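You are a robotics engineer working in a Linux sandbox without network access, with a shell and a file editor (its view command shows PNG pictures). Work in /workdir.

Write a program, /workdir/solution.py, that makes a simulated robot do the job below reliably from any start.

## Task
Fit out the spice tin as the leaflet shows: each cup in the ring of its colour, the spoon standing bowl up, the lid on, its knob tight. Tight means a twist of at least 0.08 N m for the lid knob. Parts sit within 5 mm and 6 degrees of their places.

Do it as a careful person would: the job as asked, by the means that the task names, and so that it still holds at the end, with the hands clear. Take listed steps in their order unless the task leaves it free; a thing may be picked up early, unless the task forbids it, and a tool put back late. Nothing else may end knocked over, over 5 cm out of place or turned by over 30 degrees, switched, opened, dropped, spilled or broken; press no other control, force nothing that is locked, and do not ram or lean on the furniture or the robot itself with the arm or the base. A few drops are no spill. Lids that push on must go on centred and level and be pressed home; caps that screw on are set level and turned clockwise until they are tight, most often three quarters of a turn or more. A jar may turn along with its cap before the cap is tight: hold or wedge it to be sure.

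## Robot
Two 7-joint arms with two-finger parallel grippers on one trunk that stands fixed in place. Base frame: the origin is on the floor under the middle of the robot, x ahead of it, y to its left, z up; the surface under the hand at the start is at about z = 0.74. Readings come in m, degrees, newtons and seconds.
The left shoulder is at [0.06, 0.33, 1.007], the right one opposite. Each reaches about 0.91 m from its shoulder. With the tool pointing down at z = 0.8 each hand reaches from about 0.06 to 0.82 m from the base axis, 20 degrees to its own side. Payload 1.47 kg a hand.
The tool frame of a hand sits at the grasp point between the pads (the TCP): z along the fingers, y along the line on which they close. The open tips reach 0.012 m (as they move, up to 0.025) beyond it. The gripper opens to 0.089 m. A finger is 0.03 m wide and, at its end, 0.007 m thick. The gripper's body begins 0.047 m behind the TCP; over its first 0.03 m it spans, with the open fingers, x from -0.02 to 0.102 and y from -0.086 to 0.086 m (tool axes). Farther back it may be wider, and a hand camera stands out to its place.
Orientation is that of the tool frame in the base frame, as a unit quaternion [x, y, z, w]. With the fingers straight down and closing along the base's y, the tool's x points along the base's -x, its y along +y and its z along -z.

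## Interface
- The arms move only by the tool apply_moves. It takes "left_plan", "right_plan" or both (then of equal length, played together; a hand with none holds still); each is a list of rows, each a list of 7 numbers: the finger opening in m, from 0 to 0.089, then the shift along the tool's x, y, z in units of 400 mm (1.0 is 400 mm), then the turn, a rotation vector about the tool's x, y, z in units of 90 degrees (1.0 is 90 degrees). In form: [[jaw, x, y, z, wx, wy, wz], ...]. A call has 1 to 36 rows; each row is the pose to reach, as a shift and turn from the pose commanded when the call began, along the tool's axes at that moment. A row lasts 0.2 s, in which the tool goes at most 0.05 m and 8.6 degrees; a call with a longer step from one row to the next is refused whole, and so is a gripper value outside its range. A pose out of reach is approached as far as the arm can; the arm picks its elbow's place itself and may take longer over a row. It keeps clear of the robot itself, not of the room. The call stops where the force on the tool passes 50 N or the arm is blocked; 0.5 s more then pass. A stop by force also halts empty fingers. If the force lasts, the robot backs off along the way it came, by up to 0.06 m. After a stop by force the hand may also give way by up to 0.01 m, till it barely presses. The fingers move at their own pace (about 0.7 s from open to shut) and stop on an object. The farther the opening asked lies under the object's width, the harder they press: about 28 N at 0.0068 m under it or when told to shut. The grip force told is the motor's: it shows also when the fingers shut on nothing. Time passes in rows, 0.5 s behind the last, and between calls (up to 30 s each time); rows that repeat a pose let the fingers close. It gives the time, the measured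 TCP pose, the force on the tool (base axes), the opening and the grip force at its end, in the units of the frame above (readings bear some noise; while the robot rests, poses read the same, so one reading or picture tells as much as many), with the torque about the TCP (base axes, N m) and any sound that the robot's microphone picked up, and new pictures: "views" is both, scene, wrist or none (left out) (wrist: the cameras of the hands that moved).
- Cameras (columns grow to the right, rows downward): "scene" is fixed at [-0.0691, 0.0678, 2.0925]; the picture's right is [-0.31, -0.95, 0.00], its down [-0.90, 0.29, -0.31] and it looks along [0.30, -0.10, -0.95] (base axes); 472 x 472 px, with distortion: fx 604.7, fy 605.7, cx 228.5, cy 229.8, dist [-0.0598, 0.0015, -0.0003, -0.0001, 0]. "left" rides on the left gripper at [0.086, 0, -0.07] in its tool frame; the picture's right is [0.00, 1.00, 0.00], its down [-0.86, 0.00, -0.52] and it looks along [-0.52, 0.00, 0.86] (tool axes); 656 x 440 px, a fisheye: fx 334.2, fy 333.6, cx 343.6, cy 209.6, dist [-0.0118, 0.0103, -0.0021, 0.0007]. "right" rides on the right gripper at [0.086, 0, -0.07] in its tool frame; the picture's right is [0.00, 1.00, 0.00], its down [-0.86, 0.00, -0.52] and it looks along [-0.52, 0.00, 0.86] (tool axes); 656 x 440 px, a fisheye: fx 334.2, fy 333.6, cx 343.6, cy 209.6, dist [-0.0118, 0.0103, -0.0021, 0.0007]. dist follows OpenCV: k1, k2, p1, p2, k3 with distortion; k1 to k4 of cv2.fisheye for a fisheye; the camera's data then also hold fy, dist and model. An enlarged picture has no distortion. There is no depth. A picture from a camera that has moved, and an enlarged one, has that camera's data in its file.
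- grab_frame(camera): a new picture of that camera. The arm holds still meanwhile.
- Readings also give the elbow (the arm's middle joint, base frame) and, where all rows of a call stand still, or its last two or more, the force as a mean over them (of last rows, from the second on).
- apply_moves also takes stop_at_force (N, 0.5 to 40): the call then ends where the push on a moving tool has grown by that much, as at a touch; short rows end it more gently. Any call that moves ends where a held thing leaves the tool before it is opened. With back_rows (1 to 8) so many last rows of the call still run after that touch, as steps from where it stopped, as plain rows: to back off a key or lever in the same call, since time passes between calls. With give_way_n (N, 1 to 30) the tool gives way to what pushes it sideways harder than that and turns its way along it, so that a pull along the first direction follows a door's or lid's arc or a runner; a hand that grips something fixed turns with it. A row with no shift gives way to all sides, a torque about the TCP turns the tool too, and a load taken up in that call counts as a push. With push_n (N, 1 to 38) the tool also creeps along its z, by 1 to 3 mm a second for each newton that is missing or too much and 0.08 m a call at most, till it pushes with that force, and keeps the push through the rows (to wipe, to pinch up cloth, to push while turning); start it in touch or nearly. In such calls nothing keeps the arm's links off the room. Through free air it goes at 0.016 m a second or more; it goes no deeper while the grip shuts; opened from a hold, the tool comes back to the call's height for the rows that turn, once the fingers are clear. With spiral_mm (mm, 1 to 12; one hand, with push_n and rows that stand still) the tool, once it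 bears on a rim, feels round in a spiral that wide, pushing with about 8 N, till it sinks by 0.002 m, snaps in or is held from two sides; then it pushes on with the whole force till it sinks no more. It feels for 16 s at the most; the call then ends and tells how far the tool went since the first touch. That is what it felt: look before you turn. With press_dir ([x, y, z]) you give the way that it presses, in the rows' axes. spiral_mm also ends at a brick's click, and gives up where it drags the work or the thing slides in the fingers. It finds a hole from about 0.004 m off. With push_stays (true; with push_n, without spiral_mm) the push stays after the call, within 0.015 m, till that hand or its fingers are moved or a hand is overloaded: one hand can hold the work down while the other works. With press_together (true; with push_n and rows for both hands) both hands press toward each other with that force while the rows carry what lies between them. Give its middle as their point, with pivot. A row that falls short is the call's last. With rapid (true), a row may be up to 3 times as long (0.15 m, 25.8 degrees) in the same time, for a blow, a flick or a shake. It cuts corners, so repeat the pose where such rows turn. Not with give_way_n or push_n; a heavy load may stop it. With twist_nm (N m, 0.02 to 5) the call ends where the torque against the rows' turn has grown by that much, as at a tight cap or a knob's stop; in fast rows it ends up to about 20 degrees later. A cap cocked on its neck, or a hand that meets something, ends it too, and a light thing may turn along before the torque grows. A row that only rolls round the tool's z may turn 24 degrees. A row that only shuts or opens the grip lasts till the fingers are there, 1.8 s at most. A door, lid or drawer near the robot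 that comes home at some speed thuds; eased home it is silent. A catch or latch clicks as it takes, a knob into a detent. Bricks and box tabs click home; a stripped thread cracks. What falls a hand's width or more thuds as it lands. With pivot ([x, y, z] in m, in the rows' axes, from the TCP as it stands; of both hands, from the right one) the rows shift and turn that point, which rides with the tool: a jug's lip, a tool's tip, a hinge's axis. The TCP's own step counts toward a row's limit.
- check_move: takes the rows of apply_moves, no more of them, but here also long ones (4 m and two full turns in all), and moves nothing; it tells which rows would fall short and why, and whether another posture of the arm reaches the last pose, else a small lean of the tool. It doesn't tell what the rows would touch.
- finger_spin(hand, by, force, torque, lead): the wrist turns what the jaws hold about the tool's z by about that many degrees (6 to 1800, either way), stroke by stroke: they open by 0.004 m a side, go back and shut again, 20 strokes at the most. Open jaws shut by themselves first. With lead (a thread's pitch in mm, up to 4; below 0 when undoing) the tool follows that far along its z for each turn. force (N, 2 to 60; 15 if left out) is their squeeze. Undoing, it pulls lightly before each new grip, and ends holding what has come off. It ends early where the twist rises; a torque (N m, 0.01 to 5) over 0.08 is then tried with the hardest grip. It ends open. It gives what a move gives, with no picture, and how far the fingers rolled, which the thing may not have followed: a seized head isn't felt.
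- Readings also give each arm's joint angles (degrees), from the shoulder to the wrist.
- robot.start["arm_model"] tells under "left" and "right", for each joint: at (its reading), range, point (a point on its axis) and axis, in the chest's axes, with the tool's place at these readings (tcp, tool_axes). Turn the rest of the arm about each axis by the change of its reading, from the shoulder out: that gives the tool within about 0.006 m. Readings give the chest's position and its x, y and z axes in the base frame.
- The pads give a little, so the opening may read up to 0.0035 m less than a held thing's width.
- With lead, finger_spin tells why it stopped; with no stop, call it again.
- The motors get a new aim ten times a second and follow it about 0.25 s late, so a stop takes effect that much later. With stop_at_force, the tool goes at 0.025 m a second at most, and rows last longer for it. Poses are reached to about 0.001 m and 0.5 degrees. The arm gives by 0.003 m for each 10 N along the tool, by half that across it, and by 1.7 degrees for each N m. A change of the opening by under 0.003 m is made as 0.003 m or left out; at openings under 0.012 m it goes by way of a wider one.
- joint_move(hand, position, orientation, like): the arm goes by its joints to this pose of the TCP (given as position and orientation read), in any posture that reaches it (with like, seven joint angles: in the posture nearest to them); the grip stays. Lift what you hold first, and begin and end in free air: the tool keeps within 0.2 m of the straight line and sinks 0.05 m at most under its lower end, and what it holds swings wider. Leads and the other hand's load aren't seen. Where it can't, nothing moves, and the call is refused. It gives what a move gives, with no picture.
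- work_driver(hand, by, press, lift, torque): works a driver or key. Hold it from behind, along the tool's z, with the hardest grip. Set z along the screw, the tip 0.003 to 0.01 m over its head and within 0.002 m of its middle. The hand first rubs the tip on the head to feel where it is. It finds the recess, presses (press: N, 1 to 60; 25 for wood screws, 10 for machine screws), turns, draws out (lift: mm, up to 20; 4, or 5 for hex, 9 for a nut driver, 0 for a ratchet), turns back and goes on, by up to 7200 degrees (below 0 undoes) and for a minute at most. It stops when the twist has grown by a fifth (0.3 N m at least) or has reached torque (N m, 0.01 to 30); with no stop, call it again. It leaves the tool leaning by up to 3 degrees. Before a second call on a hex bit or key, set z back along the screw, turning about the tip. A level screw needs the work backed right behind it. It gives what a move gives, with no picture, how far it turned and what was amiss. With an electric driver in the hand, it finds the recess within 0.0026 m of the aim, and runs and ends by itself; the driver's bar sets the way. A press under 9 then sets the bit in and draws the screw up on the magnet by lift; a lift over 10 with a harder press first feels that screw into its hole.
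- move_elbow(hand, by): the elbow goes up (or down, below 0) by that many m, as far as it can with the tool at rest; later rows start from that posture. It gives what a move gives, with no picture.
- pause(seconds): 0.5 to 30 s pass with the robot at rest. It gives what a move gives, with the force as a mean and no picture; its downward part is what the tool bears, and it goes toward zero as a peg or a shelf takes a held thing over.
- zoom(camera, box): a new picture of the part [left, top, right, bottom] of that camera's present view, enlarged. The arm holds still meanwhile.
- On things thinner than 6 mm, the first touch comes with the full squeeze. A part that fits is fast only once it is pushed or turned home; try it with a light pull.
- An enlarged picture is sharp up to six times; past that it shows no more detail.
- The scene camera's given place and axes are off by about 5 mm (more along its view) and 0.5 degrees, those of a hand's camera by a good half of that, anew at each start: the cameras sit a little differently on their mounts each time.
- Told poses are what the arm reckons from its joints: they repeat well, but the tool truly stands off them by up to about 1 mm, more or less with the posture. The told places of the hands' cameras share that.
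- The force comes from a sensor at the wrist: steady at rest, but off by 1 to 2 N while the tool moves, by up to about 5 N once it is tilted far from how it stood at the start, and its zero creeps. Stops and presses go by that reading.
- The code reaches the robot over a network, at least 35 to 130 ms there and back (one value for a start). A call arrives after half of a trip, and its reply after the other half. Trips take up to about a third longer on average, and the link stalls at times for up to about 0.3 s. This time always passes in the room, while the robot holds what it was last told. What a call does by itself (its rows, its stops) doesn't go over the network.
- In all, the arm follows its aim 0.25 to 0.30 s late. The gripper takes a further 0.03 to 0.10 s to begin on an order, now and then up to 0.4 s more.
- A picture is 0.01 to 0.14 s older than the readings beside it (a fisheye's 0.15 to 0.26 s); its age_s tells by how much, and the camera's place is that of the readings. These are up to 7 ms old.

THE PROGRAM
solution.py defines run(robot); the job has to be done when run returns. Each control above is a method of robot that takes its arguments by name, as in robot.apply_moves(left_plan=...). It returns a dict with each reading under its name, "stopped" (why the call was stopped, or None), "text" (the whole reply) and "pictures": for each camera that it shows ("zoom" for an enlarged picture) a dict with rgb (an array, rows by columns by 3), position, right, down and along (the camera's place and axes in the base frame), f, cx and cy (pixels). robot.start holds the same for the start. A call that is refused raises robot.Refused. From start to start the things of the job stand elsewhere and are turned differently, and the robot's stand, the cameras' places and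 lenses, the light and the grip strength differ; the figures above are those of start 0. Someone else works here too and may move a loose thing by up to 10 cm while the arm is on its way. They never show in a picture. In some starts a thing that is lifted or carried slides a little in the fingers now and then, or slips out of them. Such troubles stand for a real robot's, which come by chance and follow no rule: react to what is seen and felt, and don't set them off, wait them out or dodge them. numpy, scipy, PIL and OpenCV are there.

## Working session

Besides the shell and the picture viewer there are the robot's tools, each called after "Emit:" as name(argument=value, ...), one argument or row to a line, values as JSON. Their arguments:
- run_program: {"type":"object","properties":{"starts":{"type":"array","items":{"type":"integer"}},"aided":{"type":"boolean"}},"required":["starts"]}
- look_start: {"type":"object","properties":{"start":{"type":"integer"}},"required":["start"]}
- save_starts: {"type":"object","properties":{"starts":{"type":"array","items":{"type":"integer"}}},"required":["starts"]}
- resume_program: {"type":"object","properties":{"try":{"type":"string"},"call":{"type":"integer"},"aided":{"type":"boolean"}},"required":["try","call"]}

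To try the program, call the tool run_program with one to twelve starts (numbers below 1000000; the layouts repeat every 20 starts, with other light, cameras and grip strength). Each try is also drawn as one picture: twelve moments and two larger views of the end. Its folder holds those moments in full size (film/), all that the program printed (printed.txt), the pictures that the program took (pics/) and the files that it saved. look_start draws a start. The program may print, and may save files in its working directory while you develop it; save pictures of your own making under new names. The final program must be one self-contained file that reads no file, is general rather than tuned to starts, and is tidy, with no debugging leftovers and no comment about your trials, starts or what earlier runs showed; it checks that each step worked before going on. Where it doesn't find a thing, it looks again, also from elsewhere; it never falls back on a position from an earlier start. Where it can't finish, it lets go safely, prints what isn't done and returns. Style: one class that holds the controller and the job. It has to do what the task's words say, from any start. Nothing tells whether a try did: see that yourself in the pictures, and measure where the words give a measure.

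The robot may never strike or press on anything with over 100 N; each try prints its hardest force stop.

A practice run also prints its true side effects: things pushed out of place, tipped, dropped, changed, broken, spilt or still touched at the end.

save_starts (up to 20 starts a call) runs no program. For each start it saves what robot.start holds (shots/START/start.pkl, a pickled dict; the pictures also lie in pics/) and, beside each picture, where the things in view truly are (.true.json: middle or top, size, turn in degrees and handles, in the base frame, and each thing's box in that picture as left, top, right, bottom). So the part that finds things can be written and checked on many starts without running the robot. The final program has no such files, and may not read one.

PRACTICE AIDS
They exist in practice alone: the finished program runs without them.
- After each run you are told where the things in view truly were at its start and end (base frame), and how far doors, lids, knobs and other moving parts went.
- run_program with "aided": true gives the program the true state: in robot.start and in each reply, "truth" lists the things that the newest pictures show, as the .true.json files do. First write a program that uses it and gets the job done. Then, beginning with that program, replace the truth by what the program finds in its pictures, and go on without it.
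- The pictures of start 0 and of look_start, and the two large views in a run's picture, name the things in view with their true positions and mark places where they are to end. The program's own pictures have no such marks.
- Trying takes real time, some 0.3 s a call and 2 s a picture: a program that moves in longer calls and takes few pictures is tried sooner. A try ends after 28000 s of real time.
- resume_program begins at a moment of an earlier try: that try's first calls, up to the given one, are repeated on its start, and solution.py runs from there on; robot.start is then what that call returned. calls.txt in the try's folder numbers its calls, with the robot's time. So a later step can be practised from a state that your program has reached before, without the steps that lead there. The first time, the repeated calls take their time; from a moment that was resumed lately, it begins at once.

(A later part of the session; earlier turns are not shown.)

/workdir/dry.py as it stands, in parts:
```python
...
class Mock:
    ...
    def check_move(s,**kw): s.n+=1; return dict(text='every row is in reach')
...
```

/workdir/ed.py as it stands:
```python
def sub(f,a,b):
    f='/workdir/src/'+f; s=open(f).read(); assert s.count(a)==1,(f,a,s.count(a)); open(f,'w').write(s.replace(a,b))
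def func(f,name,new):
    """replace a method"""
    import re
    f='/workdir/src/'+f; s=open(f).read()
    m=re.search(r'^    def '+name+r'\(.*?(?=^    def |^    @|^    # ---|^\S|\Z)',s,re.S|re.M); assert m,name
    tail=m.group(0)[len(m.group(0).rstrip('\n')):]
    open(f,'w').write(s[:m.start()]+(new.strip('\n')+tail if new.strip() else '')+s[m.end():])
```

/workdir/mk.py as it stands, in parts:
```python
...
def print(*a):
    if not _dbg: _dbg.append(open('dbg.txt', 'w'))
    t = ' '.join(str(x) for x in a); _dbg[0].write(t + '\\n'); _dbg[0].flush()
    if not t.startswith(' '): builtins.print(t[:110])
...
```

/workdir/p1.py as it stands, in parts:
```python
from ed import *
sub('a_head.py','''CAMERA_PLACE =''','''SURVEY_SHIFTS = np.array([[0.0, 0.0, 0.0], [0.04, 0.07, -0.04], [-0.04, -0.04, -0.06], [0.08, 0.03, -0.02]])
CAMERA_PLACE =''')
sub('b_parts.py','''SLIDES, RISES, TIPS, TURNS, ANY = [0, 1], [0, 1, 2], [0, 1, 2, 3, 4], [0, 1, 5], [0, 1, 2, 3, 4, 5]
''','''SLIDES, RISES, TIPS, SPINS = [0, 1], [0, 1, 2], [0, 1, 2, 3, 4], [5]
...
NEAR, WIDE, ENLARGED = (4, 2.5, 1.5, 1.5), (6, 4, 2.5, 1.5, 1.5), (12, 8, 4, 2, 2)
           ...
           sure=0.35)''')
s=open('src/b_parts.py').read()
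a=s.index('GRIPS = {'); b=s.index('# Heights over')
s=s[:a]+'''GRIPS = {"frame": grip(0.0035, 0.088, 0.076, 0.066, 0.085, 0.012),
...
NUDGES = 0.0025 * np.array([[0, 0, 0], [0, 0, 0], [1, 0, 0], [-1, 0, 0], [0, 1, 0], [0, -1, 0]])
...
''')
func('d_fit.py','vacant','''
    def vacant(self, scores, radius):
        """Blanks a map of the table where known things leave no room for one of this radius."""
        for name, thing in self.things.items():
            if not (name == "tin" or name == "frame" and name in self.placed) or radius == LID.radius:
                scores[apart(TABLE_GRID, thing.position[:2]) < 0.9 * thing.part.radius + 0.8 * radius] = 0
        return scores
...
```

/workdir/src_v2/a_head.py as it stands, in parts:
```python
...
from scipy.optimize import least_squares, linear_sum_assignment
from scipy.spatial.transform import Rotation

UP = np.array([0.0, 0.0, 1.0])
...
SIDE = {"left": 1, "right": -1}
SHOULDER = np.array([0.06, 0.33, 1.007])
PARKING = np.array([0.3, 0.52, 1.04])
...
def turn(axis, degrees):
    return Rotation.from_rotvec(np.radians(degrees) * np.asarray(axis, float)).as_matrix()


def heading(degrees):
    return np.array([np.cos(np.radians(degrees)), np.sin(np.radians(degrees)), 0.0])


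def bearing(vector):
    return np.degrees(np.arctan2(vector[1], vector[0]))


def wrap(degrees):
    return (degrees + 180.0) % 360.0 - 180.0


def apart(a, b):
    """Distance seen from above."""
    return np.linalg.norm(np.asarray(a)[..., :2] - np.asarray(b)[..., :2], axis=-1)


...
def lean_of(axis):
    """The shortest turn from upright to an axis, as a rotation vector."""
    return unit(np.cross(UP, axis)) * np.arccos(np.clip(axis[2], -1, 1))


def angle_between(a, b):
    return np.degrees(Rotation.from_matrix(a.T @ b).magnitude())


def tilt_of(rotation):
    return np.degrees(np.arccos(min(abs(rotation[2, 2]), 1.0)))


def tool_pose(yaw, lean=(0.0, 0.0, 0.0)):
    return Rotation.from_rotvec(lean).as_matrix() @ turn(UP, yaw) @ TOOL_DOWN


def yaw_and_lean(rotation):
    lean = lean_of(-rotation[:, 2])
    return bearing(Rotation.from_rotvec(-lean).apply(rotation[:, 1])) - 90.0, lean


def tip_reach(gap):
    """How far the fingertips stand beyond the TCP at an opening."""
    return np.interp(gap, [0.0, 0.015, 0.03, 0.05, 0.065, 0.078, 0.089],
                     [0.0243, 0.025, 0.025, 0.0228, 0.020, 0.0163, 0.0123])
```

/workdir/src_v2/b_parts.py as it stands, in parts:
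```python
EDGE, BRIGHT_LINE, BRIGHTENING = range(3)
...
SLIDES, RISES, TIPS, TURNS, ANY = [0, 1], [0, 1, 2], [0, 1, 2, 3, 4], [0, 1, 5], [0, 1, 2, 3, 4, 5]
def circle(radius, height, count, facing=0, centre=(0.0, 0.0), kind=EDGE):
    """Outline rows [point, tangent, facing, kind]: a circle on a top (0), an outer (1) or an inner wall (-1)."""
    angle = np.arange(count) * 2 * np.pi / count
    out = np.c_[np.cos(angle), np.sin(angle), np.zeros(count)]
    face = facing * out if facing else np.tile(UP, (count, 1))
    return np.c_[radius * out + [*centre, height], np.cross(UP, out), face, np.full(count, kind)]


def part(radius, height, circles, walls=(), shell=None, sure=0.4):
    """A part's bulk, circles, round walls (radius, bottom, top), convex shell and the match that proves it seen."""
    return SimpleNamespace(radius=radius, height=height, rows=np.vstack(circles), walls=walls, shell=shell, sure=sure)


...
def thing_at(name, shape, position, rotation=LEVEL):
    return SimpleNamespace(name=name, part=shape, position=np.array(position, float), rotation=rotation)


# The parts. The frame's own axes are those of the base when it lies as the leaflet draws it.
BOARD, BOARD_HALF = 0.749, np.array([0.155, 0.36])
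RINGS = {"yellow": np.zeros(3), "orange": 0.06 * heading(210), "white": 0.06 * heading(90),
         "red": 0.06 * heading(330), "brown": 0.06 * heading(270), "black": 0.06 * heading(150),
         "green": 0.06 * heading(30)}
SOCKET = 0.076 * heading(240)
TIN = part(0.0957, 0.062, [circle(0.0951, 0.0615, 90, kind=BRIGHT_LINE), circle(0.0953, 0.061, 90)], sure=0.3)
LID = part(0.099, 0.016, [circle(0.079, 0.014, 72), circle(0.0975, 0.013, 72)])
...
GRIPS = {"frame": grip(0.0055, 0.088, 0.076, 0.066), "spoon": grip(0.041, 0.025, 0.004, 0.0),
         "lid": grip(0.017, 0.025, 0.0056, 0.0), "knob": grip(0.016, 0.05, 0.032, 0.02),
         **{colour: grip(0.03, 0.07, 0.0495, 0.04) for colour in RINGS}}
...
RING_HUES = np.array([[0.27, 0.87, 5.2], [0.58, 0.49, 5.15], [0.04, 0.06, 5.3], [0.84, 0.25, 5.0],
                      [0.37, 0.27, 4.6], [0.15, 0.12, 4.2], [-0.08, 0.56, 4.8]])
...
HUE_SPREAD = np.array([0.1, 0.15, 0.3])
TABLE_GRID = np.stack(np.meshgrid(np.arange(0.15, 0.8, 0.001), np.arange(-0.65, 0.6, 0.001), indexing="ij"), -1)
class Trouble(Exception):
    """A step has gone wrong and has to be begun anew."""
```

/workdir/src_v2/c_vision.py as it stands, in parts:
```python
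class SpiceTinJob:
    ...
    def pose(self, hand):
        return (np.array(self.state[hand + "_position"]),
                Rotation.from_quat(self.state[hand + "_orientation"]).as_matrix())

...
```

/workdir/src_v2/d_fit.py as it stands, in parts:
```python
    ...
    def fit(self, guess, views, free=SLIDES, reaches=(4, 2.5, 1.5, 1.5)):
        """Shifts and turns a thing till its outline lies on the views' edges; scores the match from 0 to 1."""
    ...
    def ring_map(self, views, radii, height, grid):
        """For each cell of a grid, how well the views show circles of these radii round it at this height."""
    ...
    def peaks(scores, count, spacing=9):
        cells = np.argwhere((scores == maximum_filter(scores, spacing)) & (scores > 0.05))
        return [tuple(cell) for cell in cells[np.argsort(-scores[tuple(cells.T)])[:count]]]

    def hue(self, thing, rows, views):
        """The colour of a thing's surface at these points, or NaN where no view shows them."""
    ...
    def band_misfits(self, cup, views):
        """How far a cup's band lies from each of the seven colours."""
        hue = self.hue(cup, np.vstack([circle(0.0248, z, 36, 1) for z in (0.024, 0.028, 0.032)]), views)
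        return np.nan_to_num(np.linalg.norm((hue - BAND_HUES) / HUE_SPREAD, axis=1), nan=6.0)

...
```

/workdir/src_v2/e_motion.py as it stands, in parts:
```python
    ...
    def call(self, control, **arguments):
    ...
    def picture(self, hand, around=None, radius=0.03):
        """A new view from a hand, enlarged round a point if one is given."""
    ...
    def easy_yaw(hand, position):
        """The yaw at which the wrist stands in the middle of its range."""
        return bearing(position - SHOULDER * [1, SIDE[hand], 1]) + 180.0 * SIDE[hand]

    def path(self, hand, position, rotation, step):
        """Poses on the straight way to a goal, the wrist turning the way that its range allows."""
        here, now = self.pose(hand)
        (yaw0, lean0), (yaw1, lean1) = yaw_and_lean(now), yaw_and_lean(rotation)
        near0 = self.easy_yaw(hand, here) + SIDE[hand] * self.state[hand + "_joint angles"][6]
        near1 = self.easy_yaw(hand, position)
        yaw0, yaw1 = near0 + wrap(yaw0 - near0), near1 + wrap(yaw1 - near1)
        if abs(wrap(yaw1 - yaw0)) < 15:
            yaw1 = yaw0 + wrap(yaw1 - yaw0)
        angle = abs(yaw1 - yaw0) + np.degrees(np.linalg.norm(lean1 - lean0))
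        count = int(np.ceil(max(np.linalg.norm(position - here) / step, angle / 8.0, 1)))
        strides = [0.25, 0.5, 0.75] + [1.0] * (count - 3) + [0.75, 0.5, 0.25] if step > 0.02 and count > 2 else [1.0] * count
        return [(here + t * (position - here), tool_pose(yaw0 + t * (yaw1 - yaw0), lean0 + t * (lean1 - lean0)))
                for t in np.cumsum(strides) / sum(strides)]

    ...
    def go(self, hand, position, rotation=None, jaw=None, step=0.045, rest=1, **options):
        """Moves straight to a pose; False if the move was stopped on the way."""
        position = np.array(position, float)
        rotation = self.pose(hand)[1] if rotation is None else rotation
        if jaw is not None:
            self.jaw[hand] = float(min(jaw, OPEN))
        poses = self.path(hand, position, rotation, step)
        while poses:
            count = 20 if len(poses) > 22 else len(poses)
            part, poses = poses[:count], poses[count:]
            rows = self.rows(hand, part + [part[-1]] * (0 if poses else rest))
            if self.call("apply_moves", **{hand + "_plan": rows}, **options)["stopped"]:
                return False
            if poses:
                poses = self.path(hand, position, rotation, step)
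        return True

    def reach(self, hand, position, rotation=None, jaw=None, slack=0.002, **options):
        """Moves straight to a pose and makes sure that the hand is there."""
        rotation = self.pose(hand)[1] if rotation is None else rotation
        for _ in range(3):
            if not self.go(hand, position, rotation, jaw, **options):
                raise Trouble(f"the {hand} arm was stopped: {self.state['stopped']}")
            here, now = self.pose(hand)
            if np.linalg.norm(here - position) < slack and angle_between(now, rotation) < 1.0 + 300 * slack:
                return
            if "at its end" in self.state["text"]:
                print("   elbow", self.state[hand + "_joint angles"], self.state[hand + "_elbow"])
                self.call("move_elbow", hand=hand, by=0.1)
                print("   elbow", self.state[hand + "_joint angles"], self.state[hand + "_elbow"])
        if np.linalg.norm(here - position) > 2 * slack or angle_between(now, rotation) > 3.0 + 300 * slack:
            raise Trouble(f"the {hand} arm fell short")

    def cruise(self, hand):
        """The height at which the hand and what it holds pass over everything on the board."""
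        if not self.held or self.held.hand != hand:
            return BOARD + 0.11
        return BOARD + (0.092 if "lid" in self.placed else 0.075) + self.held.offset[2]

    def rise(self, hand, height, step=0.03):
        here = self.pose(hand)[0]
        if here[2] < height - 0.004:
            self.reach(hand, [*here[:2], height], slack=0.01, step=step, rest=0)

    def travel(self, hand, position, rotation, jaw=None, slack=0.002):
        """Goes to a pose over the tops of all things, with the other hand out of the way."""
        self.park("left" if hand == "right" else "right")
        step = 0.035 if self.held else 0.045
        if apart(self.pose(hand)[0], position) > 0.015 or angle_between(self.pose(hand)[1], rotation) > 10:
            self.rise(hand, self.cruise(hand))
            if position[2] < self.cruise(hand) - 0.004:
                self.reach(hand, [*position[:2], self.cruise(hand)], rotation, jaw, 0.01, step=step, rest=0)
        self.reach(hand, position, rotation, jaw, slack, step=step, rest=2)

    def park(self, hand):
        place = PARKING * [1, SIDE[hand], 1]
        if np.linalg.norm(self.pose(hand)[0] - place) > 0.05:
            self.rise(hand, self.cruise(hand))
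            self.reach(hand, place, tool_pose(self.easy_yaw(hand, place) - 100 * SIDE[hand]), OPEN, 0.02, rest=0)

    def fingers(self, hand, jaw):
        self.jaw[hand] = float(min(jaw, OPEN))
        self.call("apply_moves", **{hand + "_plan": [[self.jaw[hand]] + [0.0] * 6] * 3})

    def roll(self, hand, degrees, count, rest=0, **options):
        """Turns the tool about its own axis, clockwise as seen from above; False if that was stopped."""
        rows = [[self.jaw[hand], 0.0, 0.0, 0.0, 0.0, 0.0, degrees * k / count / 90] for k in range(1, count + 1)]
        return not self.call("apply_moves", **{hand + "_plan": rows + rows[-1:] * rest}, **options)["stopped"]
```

```bash
cd /workdir && python3 - <<'EOF'
s=open('p1.py').read(); s=s[:s.index("func('d_fit.py','vacant'")]; exec(s)
sub('b_parts.py','''def part(radius, height, circles, walls=(), shell=None, sure=0.4):
    """A part's bulk, circles, round walls (radius, bottom, top), convex shell and the match that proves it seen."""
    return SimpleNamespace(radius=radius, height=height, rows=np.vstack(circles), walls=walls, shell=shell, sure=sure)
''','''def part(radius, height, sure, circles, mark=None, walls=(), shell=None):
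    """A part's bulk, the match that proves it seen, its circles, those by which it is sought (radii, height),
    its round walls (radius, bottom, top) and a convex shell."""
    return SimpleNamespace(radius=radius, height=height, sure=sure, rows=np.vstack(circles), mark=mark, walls=walls,
                           shell=shell)
''')
s=open('src/b_parts.py').read()
a=s.index('TIN = part'); b=s.index('GRIPS = {')
s=s[:a]+'''TIN = part(0.0957, 0.062, 0.25, [circle(0.0951, 0.0615, 90, kind=BRIGHT_LINE), circle(0.0953, 0.061, 90)],
           ([0.0953], 0.061))
LID = part(0.099, 0.016, 0.4, [circle(0.079, 0.014, 72), circle(0.0975, 0.013, 72)], ([0.079, 0.0975], 0.0135))
FRAME = part(0.09, 0.016, 0.25, [circle(0.0086, 0.016, 16, centre=SOCKET[:2])]
             + [circle(radius, 0.016, 24, centre=ring[:2]) for ring in RINGS.values() for radius in (0.0268, 0.0304)],
             ([0.0268, 0.0304], 0.016))
CUP = part(0.025, 0.044, 0.35, [circle(0.0242, 0.044, 48, kind=BRIGHT_LINE), circle(0.0248, 0.039, 24, 1),
                                circle(0.0248, 0.018, 48, 1), circle(0.0245, 0.001, 24, 1)],
           ([0.0242], 0.043), [(0.0248, 0.019, 0.038)])
KNOB = part(0.016, 0.028, 0.25, [circle(0.0156, 0.026, 40), circle(0.0156, 0.016, 32, 1), circle(0.01, 0.0, 24, 1)],
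            ([0.0157], 0.025), [(0.0158, 0.016, 0.026)])
BOWL = np.array([[x, radius * c, 0.047 + radius * s] for c, s, _ in map(heading, range(0, 360, 15))
                 for x, radius in ((-0.002, 0.009), (0.001, 0.0063), (0.0022, 0.0034))])
SPOON = part(0.012, 0.056, 0.18, [circle(0.003, 0.038, 8)], walls=[(0.003, 0.017, 0.038)], shell=BOWL)
HOLDER = part(0.012, 0.014, 0.25, [circle(0.012, 0.014, 36), circle(0.0038, 0.014, 16), circle(0.012, 0.0, 24, 1)],
              ([0.012, 0.004], 0.014), [(0.012, 0.001, 0.014)])
SOCKET_TOP = part(0.0086, 0.016, 0.3, [circle(0.0086, 0.016, 32), circle(0.005, 0.016, 24)])
'''+s[b:]
open('src/b_parts.py','w').write(s)

s=open('src/d_fit.py').read()
s=s[:s.index('    def vacant(')]+'''    def vacant(self, scores, radius, spare=()):
        """Blanks a map of the table where known things, but for those spared, leave no room for this radius."""
        for name, thing in self.things.items():
            if name not in spare:
                scores[apart(TABLE_GRID, thing.position[:2]) < 0.9 * thing.part.radius + 0.8 * radius] = 0
        return scores

    def candidates(self, name, shape, views, count, foot=BOARD, spare=()):
        """The places at which a part with its foot at this height is most likely to stand."""
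        radii, height = shape.mark
        scores = self.vacant(self.ring_map(views, radii, foot + height, TABLE_GRID), shape.radius, spare)
        return [thing_at(name, shape, [*TABLE_GRID[cell], foot]) for cell in self.peaks(scores, count)]

    def find(self, guesses, views, free=SLIDES):
        """Notes the guess that fits best, if it fits well enough."""
        found = best_of(self.fit(guess, views, free, NEAR) for guess in guesses)
        if found and found.score > found.part.sure:
            self.things[found.name] = found

    def fit_standing(self, thing, views):
        """Fits a thing as standing flat on the board, unless it fits much better raised, sunk or leaning."""
        top = thing.position + thing.part.height * thing.rotation[:, 2]
        flat = thing_at(thing.name, thing.part, [*top[:2], BOARD], turn(UP, bearing(thing.rotation[:, 0])))
        spins = SPINS if thing.part is FRAME else []
        flat, loose = self.fit(flat, views, SLIDES + spins), self.fit(thing, views, TIPS + spins)
        return loose if loose.score > flat.score + 0.1 else flat

    def fit_cup(self, guess, views):
        """Fits a cup that stands upright or leans, as one does that stands on the board's edge."""
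        cup = self.fit(guess, views, TIPS)
        rim = guess.position + (CUP.height - 0.004) * UP
        leans = [turn(heading(direction), 18) for direction in range(0, 360, 90)] if cup.score < 0.62 else []
        return best_of([cup] + [self.fit(thing_at(guess.name, CUP, rim - CUP.height * lean[:, 2], lean), views, TIPS)
                                for lean in leans])

    def find_cups(self, views, colours):
        """Finds the cups that aren't in their rings yet and tells them apart by their bands."""
        cups, fits = [], []
        spare = ["tin", "frame"] if "frame" in self.placed else []
        for foot in (BOARD, TABLE):
            if len(cups) < len(colours) or any(cup.score < 0.56 for cup in cups[:len(colours)]):
                guesses = self.candidates("cup", CUP, views, len(colours) + 3, foot, spare)
                fits += [self.fit_cup(guess, views) for guess in guesses
                         if all(cup.score < 0.56 or apart(cup.position, guess.position) > 0.02 for cup in cups)]
                cups = []
                for cup in sorted(fits, key=lambda thing: -thing.score):
                    if cup.score > 0.42 and all(apart(cup.position, other.position) > 0.035 for other in cups):
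                        cups.append(cup)
        if cups:
            columns = [list(RINGS).index(colour) for colour in colours]
            misfits = np.array([self.band_misfits(cup, views)[columns] for cup in cups])
            doubt = np.array([[200 * (1 - cup.score) ** 2] for cup in cups])
            for row, column in zip(*linear_sum_assignment(misfits ** 2 + doubt)):
                if misfits[row, column] < 5.5:
                    cups[row].name = colours[column]
                    self.things[colours[column]] = cups[row]

    def find_frame(self, views):
        """Finds the seven rings, then by their colours which way round the frame lies."""
        rings = self.ring_map(views, FRAME.mark[0], BOARD + FRAME.height, TABLE_GRID)
        guesses = []
        for yaw in range(0, 60, 3):
            shifts = np.round(np.array(list(RINGS.values())) @ turn(UP, yaw).T * 1000).astype(int)
            scores = self.vacant(sum(np.roll(rings, -shift[:2], (0, 1)) for shift in shifts), 0.08, ["tin"])
            cell = np.unravel_index(scores.argmax(), scores.shape)
            guesses.append((scores[cell], yaw, cell))
        _, yaw, cell = max(guesses)
        frame = self.fit(thing_at("frame", FRAME, [*TABLE_GRID[cell], BOARD], turn(UP, yaw)), views, TIPS + SPINS)

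        def misfit(turned):
            hues = [self.hue(turned, circle(0.0286, 0.016, 24, centre=ring[:2]), views) for ring in RINGS.values()]
            return np.nansum(((hues - RING_HUES) / HUE_SPREAD) ** 2)

        turns = [thing_at("frame", FRAME, frame.position, frame.rotation @ turn(UP, 60 * k)) for k in range(6)]
        self.find([min(turns, key=misfit)], views, TIPS + SPINS)
'''
open('src/d_fit.py','w').write(s)
sub('b_parts.py','''# The parts. The''','''def best_of(things):
    return max(things, key=lambda thing: thing.score, default=None)


# The parts. The''')

sub('e_motion.py','''        strides = [0.25, 0.5, 0.75] + [1.0] * (count - 3) + [0.75, 0.5, 0.25] if step > 0.02 and count > 2 else [1.0] * count
''','''        strides = [1.0] * count
        if step > 0.02 and count > 2:
            strides = [0.25, 0.5, 0.75, *strides[3:], 0.75, 0.5, 0.25]
''')
sub('e_motion.py','''            part, poses = poses[:count], poses[count:]
            rows = self.rows(hand, part + [part[-1]] * (0 if poses else rest))
''','''            leg, poses = poses[:count], poses[count:]
            rows = self.rows(hand, leg + leg[-1:] * (0 if poses else rest))
''')
sub('e_motion.py','''                print("   elbow", self.state[hand + "_joint angles"], self.state[hand + "_elbow"])
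                self.call("move_elbow", hand=hand, by=0.1)
                print("   elbow", self.state[hand + "_joint angles"], self.state[hand + "_elbow"])
''','''                self.call("move_elbow", hand=hand, by=0.1)
''')
sub('e_motion.py','(0.092 if "lid" in self.placed else 0.075)','(0.097 if "lid" in self.placed else 0.08)')
EOF
cat > src/f_hands.py <<'EOF'

    # ------------------------------------------------------------------ taking and putting

    def strain(self, hand, position, rotation):
        """What a pose costs in stretch, wrist turn and nearness to the robot or the leaflet."""
        stretch = apart(position, SHOULDER[:2] * [1, SIDE[hand]])
        wrist = abs(wrap(yaw_and_lean(rotation)[0] - self.easy_yaw(hand, position)))
        camera = position + rotation @ [0.102, 0.0, -0.06]
        return (15 * max(0.0, stretch - 0.55) + 200 * max(0.0, stretch - 0.7) + max(0.0, wrist - 110) / 20
                + max(0.0, wrist - 140) + 30 * max(0.0, camera[0] - self.things["tin"].position[0] - 0.1)
                + 20 * max(0.0, 0.19 - camera[0]))

    def crowding(self, name, position, rotation):
        """What it costs that the gripper, open for a thing, comes near to other things in this pose."""
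        tip, half = tip_reach(GRIPS[name].opening), GRIPS[name].opening / 2
        points = [(x, side * (half + y), tip + z) for side in (-1, 1)
                  for wide, y, z in ((0.015, 0.007, 0.0), (0.008, 0.014, -0.008), (0.016, 0.016, -0.036),
                                     (0.018, 0.045, -0.052)) for x in (-wide, 0.0, wide)]
        points += [(x, y, -0.047) for x in (-0.02, 0.04, 0.1) for y in np.linspace(-0.086, 0.086, 7)]
        points = position + np.array(points) @ rotation.T
        room = 1.0
        for thing in self.things.values():
            if thing.name != name:
                beside = apart(points, thing.position) - thing.part.radius
                over = points[:, 2] - thing.position[2] - thing.part.height
                room = min(room, np.maximum(abs(beside) if thing.part is TIN else beside, 2 * over).min())
        return 150 * max(0.0, 0.018 - room) + 2000 * max(0.0, 0.002 - room)

    def grip_place(self, thing, rotation, aside=0.0):
        """The TCP's place for a grip, with the thing that far along the tool's x from the pads' middle."""
        hold = GRIPS[thing.name]
        return thing.position + hold.tips * thing.rotation[:, 2] - rotation @ [aside, 0.0, tip_reach(hold.width)]

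    def option(self, hand, thing, rotation, cost=0.0, aside=0.0, **more):
        position = self.grip_place(thing, rotation, aside)
        cost += self.strain(hand, position, rotation) + self.crowding(thing.name, position, rotation)
        return SimpleNamespace(cost=cost, hand=hand, position=position, rotation=rotation, aside=aside, **more)

    def choose(self, options):
        """The cheapest of the options (with cost, hand, position, rotation) that its arm can get to."""
        failed = []
        options = sorted(options, key=lambda option: option.cost)
        for option in options:
            if len(failed) > 40 or option.cost > options[0].cost + 40:
                break
            if any(option.hand == other.hand and angle_between(option.rotation, other.rotation) < 45
                   and option.rotation[:, 2] @ other.rotation[:, 2] > 0.995 for other in failed):
                continue
            self.park(OTHER[option.hand])
            way = self.path(option.hand, option.position - 0.06 * option.rotation[:, 2], option.rotation, 0.045)
            rows = self.rows(option.hand, way[2::3] + [way[-1], (option.position, option.rotation)])
            if "fall short" not in self.robot.check_move(**{option.hand + "_plan": rows})["text"]:
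                return option
            failed.append(option)
        raise Trouble("no arm gets to it")

    @staticmethod
    def proven(found):
        if found.score < found.part.sure or found.seen < 0.12:
            raise Trouble(f"{found.name} is not where it should be")
        return found

    def look_at(self, name, hand):
        """Finds a thing that stands free anew, near where it was last seen."""
        view = self.picture(hand)
        thing = self.proven(self.fit_standing(self.things[name], [view]))
        if thing.part is CUP:
            misfits = self.band_misfits(thing, [view])
            if misfits[list(RINGS).index(name)] > misfits.min() + 3:
                raise Trouble("another cup stands in its place")
        return thing

    def take(self, name, way, look=None):
        """Grips a thing and lifts it, looking at it again at each stage of the way down."""
        hand, hold = way.hand, GRIPS[name]
        back, planned = -way.rotation[:, 2], self.things[name].rotation
        above = way.position + back * (self.cruise(hand) - way.position[2]) / back[2]
        self.travel(hand, above, way.rotation, hold.opening, 0.004)
        for stage in range(5):
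            thing = self.things[name] = (look or self.look_at)(name, hand)
            rotation = thing.rotation @ planned.T @ way.rotation if thing.part is FRAME else way.rotation
            place = self.grip_place(thing, rotation, way.aside)
            off = (place - self.pose(hand)[0]) @ rotation
            if np.linalg.norm(off[:2]) < 0.002 and abs(off[2]) < 0.003:
                break
            if stage == 0 or np.linalg.norm(off[:2]) > 0.004:
                self.reach(hand, place + back * (thing.part.height - hold.tips + 0.015), rotation, step=0.02)
            elif not self.go(hand, place, rotation, step=0.005, rest=2, stop_at_force=4):
                raise Trouble("the fingers met something")
        else:
            raise Trouble("it doesn't stay in its place")
        self.pinch(name, hand)
        position, rotation = self.pose(hand)
        offset = (thing.position - position) @ rotation
        offset[1] -= (thing.position + hold.tips * thing.rotation[:, 2] - position) @ rotation[:, 1]
        self.held = SimpleNamespace(name=name, hand=hand, offset=offset, rotation=rotation.T @ thing.rotation,
                                    gap=self.gap(hand), origin=thing_at(name, thing.part, thing.position,
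                                                                        thing.rotation))
        self.reach(hand, position + 0.025 * UP, slack=0.004, step=0.008, rest=0)
        self.check_grip()
        self.rise(hand, self.cruise(hand))
        self.check_grip()

    def pinch(self, name, hand):
        hold = GRIPS[name]
        self.fingers(hand, hold.squeeze)
        if abs(self.gap(hand) - hold.width) > (0.004 if hold.squeeze else 0.0025):
            raise Trouble("the fingers didn't shut on it")

    def holding(self):
        return self.held is not None and self.gap(self.held.hand) > self.held.gap - 0.002

    def check_grip(self):
        if not self.holding():
            raise Trouble("it has slipped out of the fingers")

    def look_in_hand(self, view):
        """Measures how the thing in hand sits in the fingers, between which it may have slid down."""
        thing = self.things[self.held.name]
        free = {"frame": TIPS + SPINS, "knob": RISES}.get(thing.name, TIPS)
        kept, *slid = [self.fit(thing_at(thing.name, thing.part, thing.position - way * UP, thing.rotation), [view],
                                free) for way in (0.0, 0.004, 0.008)]
        found = best_of(slid) if best_of(slid).score > kept.score + 0.03 else kept
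        if found.score > thing.part.sure:
            position, rotation = self.pose(self.held.hand)
            self.held.offset, self.held.rotation = (found.position - position) @ rotation, rotation.T @ found.rotation
            self.things[thing.name] = found

    def tool_for(self, foot, yaw):
        """The tool's pose, at about this yaw, that holds the thing in hand upright with its foot at a place."""
        rotation = tool_pose(yaw)
        rotation = Rotation.from_rotvec(-lean_of(rotation @ self.held.rotation[:, 2])).as_matrix() @ rotation
        return foot - rotation @ self.held.offset, rotation

    def lower(self, foot, yaw):
        """Lowers the thing in hand onto a place till it touches; tells how far over that place it stopped."""
        hand = self.held.hand
        position, rotation = self.tool_for(foot, yaw)
        self.reach(hand, [*position[:2], self.pose(hand)[0][2]], rotation, slack=0.001, step=0.015)
        for force in (3, 5):
            self.go(hand, position - 0.004 * UP, rotation, step=0.005, stop_at_force=force)
            self.check_grip()
            short = self.pose(hand)[0][2] - position[2]
            if short < 0.002:
                break
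        return short

    def bring(self, foot, yaw, aim):
        """Carries the thing in hand to a place, aims anew there and lowers it in; tries again if it meets an edge."""
        hand, name = self.held.hand, self.held.name
        for nudge in NUDGES:
            position, rotation = self.tool_for(foot, yaw)
            self.travel(hand, [*position[:2], self.cruise(hand)], rotation)
            self.check_grip()
            view = self.picture(hand)
            if name != "spoon":
                self.look_in_hand(view)
            if name == "frame":
                yaw = yaw_and_lean(self.pose(hand)[1])[0] - bearing(self.things[name].rotation[:, 0])
            foot = aim(view)
            if self.lower(foot + tool_pose(yaw) @ nudge, yaw) < GRIPS[name].play:
                return foot
            self.rise(hand, self.cruise(hand), step=0.015)
        raise Trouble("it doesn't go down into its place")

    def release(self, name, hand):
        self.held = None
        self.fingers(hand, GRIPS[name].release)
        self.rise(hand, self.pose(hand)[0][2] + 0.025, step=0.01)

    def free_spot(self, name):
        """A bare place on the board, among the things that stand on it, where both arms get to."""
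        spots = TABLE_GRID[::5, ::5].reshape(-1, 2)
        spots = spots[self.board.find_simplex(spots) >= 0]
        thing, tin = self.things[name], self.things["tin"].position
        room = np.min([apart(spots, other.position) - other.part.radius - thing.part.radius
                       for other in self.things.values() if other is not thing], axis=0)
        stretch = np.max([apart(spots, SHOULDER[:2] * [1, side]) for side in (-1, 1)], axis=0)
        cost = (20 * np.maximum(0.045 - room, 0) + 200 * np.maximum(0.01 - room, 0) + 4 * np.maximum(stretch - 0.62, 0)
                + 2 * np.maximum(0.33 - spots[:, 0], 0) + np.maximum(spots[:, 0] - tin[0], 0)
                + 0.3 * apart(spots, self.held.origin.position))
        return np.r_[spots[cost.argmin()], BOARD]

    def set_down(self, foot):
        """Stands the thing in hand upright at a place."""
        name, hand = self.held.name, self.held.hand
        self.rise(hand, self.cruise(hand))
        poses = [(yaw, *self.tool_for(foot, yaw)) for yaw in range(0, 360, 15)]
        if name == "spoon":
            poses = [(yaw, *self.tool_for(foot, yaw)) for yaw in (-90, 90)]
        way = self.choose([SimpleNamespace(
            hand=hand, yaw=yaw, position=position, rotation=rotation,
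            cost=self.strain(hand, position, rotation) + self.strain(hand, position - 0.25 * rotation[:, 2], rotation)
            + self.crowding(name, position, rotation)) for yaw, position, rotation in poses])
        self.bring(foot, way.yaw, lambda _: foot)
        self.release(name, hand)

    def let_go(self):
        """Frees both hands: what is still held goes back to where it stood, or to a bare place if it leant there."""
        if self.holding():
            origin = self.held.origin
            upright = tilt_of(origin.rotation) < 3 and abs(origin.position[2] - BOARD) < 0.004
            self.set_down(origin.position if upright else self.free_spot(origin.name))
        self.held = None
        for hand in SIDE:
            if self.state[hand + "_gripper_force"] > 5:
                self.fingers(hand, self.gap(hand) + 0.008)
            self.rise(hand, self.cruise(hand))
EOF
python3 - <<'EOF'
import sys; sys.path.insert(0,'/workdir')
from ed import *
sub('a_head.py','''SHOULDER =''','''OTHER = {"left": "right", "right": "left"}
SHOULDER =''')
sub('a_head.py','''from scipy.spatial.transform''','''from scipy.spatial import Delaunay
from scipy.spatial.transform''')
sub('e_motion.py','self.park("left" if hand == "right" else "right")','self.park(OTHER[hand])')
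EOF
```

```text
(no output)
```

```bash
cd /workdir && for f in runs/019_start2* runs/017_start2*; do grep -B5 "lid short" $f/dbg.txt | grep "fit" | tail -3 | sed 's/   fit //; s/ seen.*//; s/ [0-9]*s / /; s/tilt//; s/score//' | tr '\n' '|'; grep -A1 "spoon short" $f/dbg.txt | tail -1 | sed 's/   fit //; s/tilt 0.0//'; done
```

```text
lid [-0.1 -0.   0.2]  0.2  0.77|tin [-0.1  0.9  0. ]  0.0  0.39|frame [-0.3  0.3  0. ]  0.0  0.49|spoon 304s [0.  0.8 0. ]  score 0.38 seen 6.25
lid [-0.1  0.1  0.4]  0.1  0.79|tin [-0.1  0.7  0. ]  0.0  0.37|frame [ 0.1 -0.1  0. ]  0.0  0.48|spoon 354s [-0.5  0.6  0. ]  score 0.46 seen 6.25
lid [-0.1  0.3 -4. ]  1.4  0.57|tin [ 0.4 -0.2  0. ]  0.0  0.26|frame [ 0.1 -0.4  0. ]  0.0  0.44|spoon 348s [-0.   0.6  0. ]  score 0.40 seen 6.25
lid [-0.1 -0.  -0. ]  0.4  0.81|tin [-0.4  0.2  0. ]  0.0  0.37|frame [-0.2  0.2  0. ]  0.0  0.55|spoon 324s [ 0.  -1.1  0. ]  score 0.48 seen 6.00
lid [-0.1 -0.1  0.2]  0.2  0.78|tin [-0.8 -0.1  0. ]  0.0  0.36|frame [-0.5 -0.3  0. ]  0.0  0.45|spoon 350s [-0.   1.3  0. ]  score 0.41 seen 6.25
lid [-0.2 -0.   0.3]  0.6  0.67|tin [0.3 0.2 0. ]  0.0  0.28|frame [0.4 0.  0. ]  0.0  0.46|spoon 292s [0.2 0.9 0. ]  score 0.34 seen 6.00
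lid [-0.1  0.  -2.5]  0.5  0.78|tin [0.3 0.8 0. ]  0.0  0.29|frame [ 0.3 -0.4  0. ]  0.0  0.46|spoon 292s [0.9 0.6 0. ]  score 0.43 seen 6.00
lid [-0.   0.1  0.7]  0.4  0.78|tin [-0.6  1.6  0. ]  0.0  0.35|frame [-0.5 -0.6  0. ]  0.0  0.41|spoon 310s [-0.6  0.2  0. ]  score 0.38 seen 6.00
lid [-0.2  0.3  0.3]  0.3  0.78|tin [0.4 0.2 0. ]  0.0  0.32|frame [0.6 0.1 0. ]  0.0  0.45|spoon 426s [ 0.5 -0.3  0. ]  score 0.40 seen 6.00
lid [-0.1  0.   0.3]  0.2  0.73|tin [-0.4  1.7  0. ]  0.0  0.34|frame [ 0.2 -0.3  0. ]  0.0  0.47|spoon 278s [-0.1  0.   0. ]  score 0.43 seen 6.25
lid [-0.1  0.   0.4]  0.2  0.79|tin [0.1 0.7 0. ]  0.0  0.33|frame [-0.2  0.3  0. ]  0.0  0.47|spoon 301s [-0.8 -4.4  0. ]  score 0.27 seen 1.45
spoon 340s [-2.  14.6  0. ]  score 0.13 seen 0.94
lid [-0.1  0.1  0.2]  0.2  0.76|tin [-0.1  0.9  0. ]  0.0  0.32|frame [-0.4  0.3  0. ]  0.0  0.60|spoon 277s [-1.3 -5.5  0. ]  score 0.25 seen 1.45
lid [-0.1  0.   0.1]  0.6  0.72|tin [-0.1  0.5  0. ]  0.0  0.43|frame [-0.2  0.   0. ]  0.0  0.45|spoon 285s [-0.1 -6.4  0. ]  score 0.28 seen 1.45
lid [-0.2  0.   0.3]  0.1  0.78|tin [-0.3  0.7  0. ]  0.0  0.33|frame [-0.  -0.1  0. ]  0.0  0.49|spoon 304s [-1.   9.2  0. ]  score 0.27 seen 1.39
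lid [-0.1  0.1  1.3]  0.4  0.73|tin [-0.5  2.8  0. ]  0.0  0.23|frame [ 0.2 -0.1  0. ]  0.0  0.43|spoon 298s [-0.3 -3.6  0. ]  score 0.30 seen 1.45
lid [-0.  -0.   0.9]  0.4  0.81|tin [0.2 0.4 0. ]  0.0  0.35|frame [ 0.3 -0.2  0. ]  0.0  0.47|spoon 366s [ 0. -6.  0.]  score 0.25 seen 1.45
lid [-0.1  0.   0.2]  0.3  0.81|tin [0.1 1.2 0. ]  0.0  0.33|frame [-0.3 -0.4  0. ]  0.0  0.49|spoon 282s [-0.3 -5.   0. ]  score 0.25 seen 1.45
lid [-0.3  0.7  0.3]  0.3  0.79|tin [ 0.3 -0.1  0. ]  0.0  0.31|frame [-0.3  0.2  0. ]  0.0  0.42|spoon 344s [-0.3 -2.8  0. ]  score 0.50 seen 1.45
```

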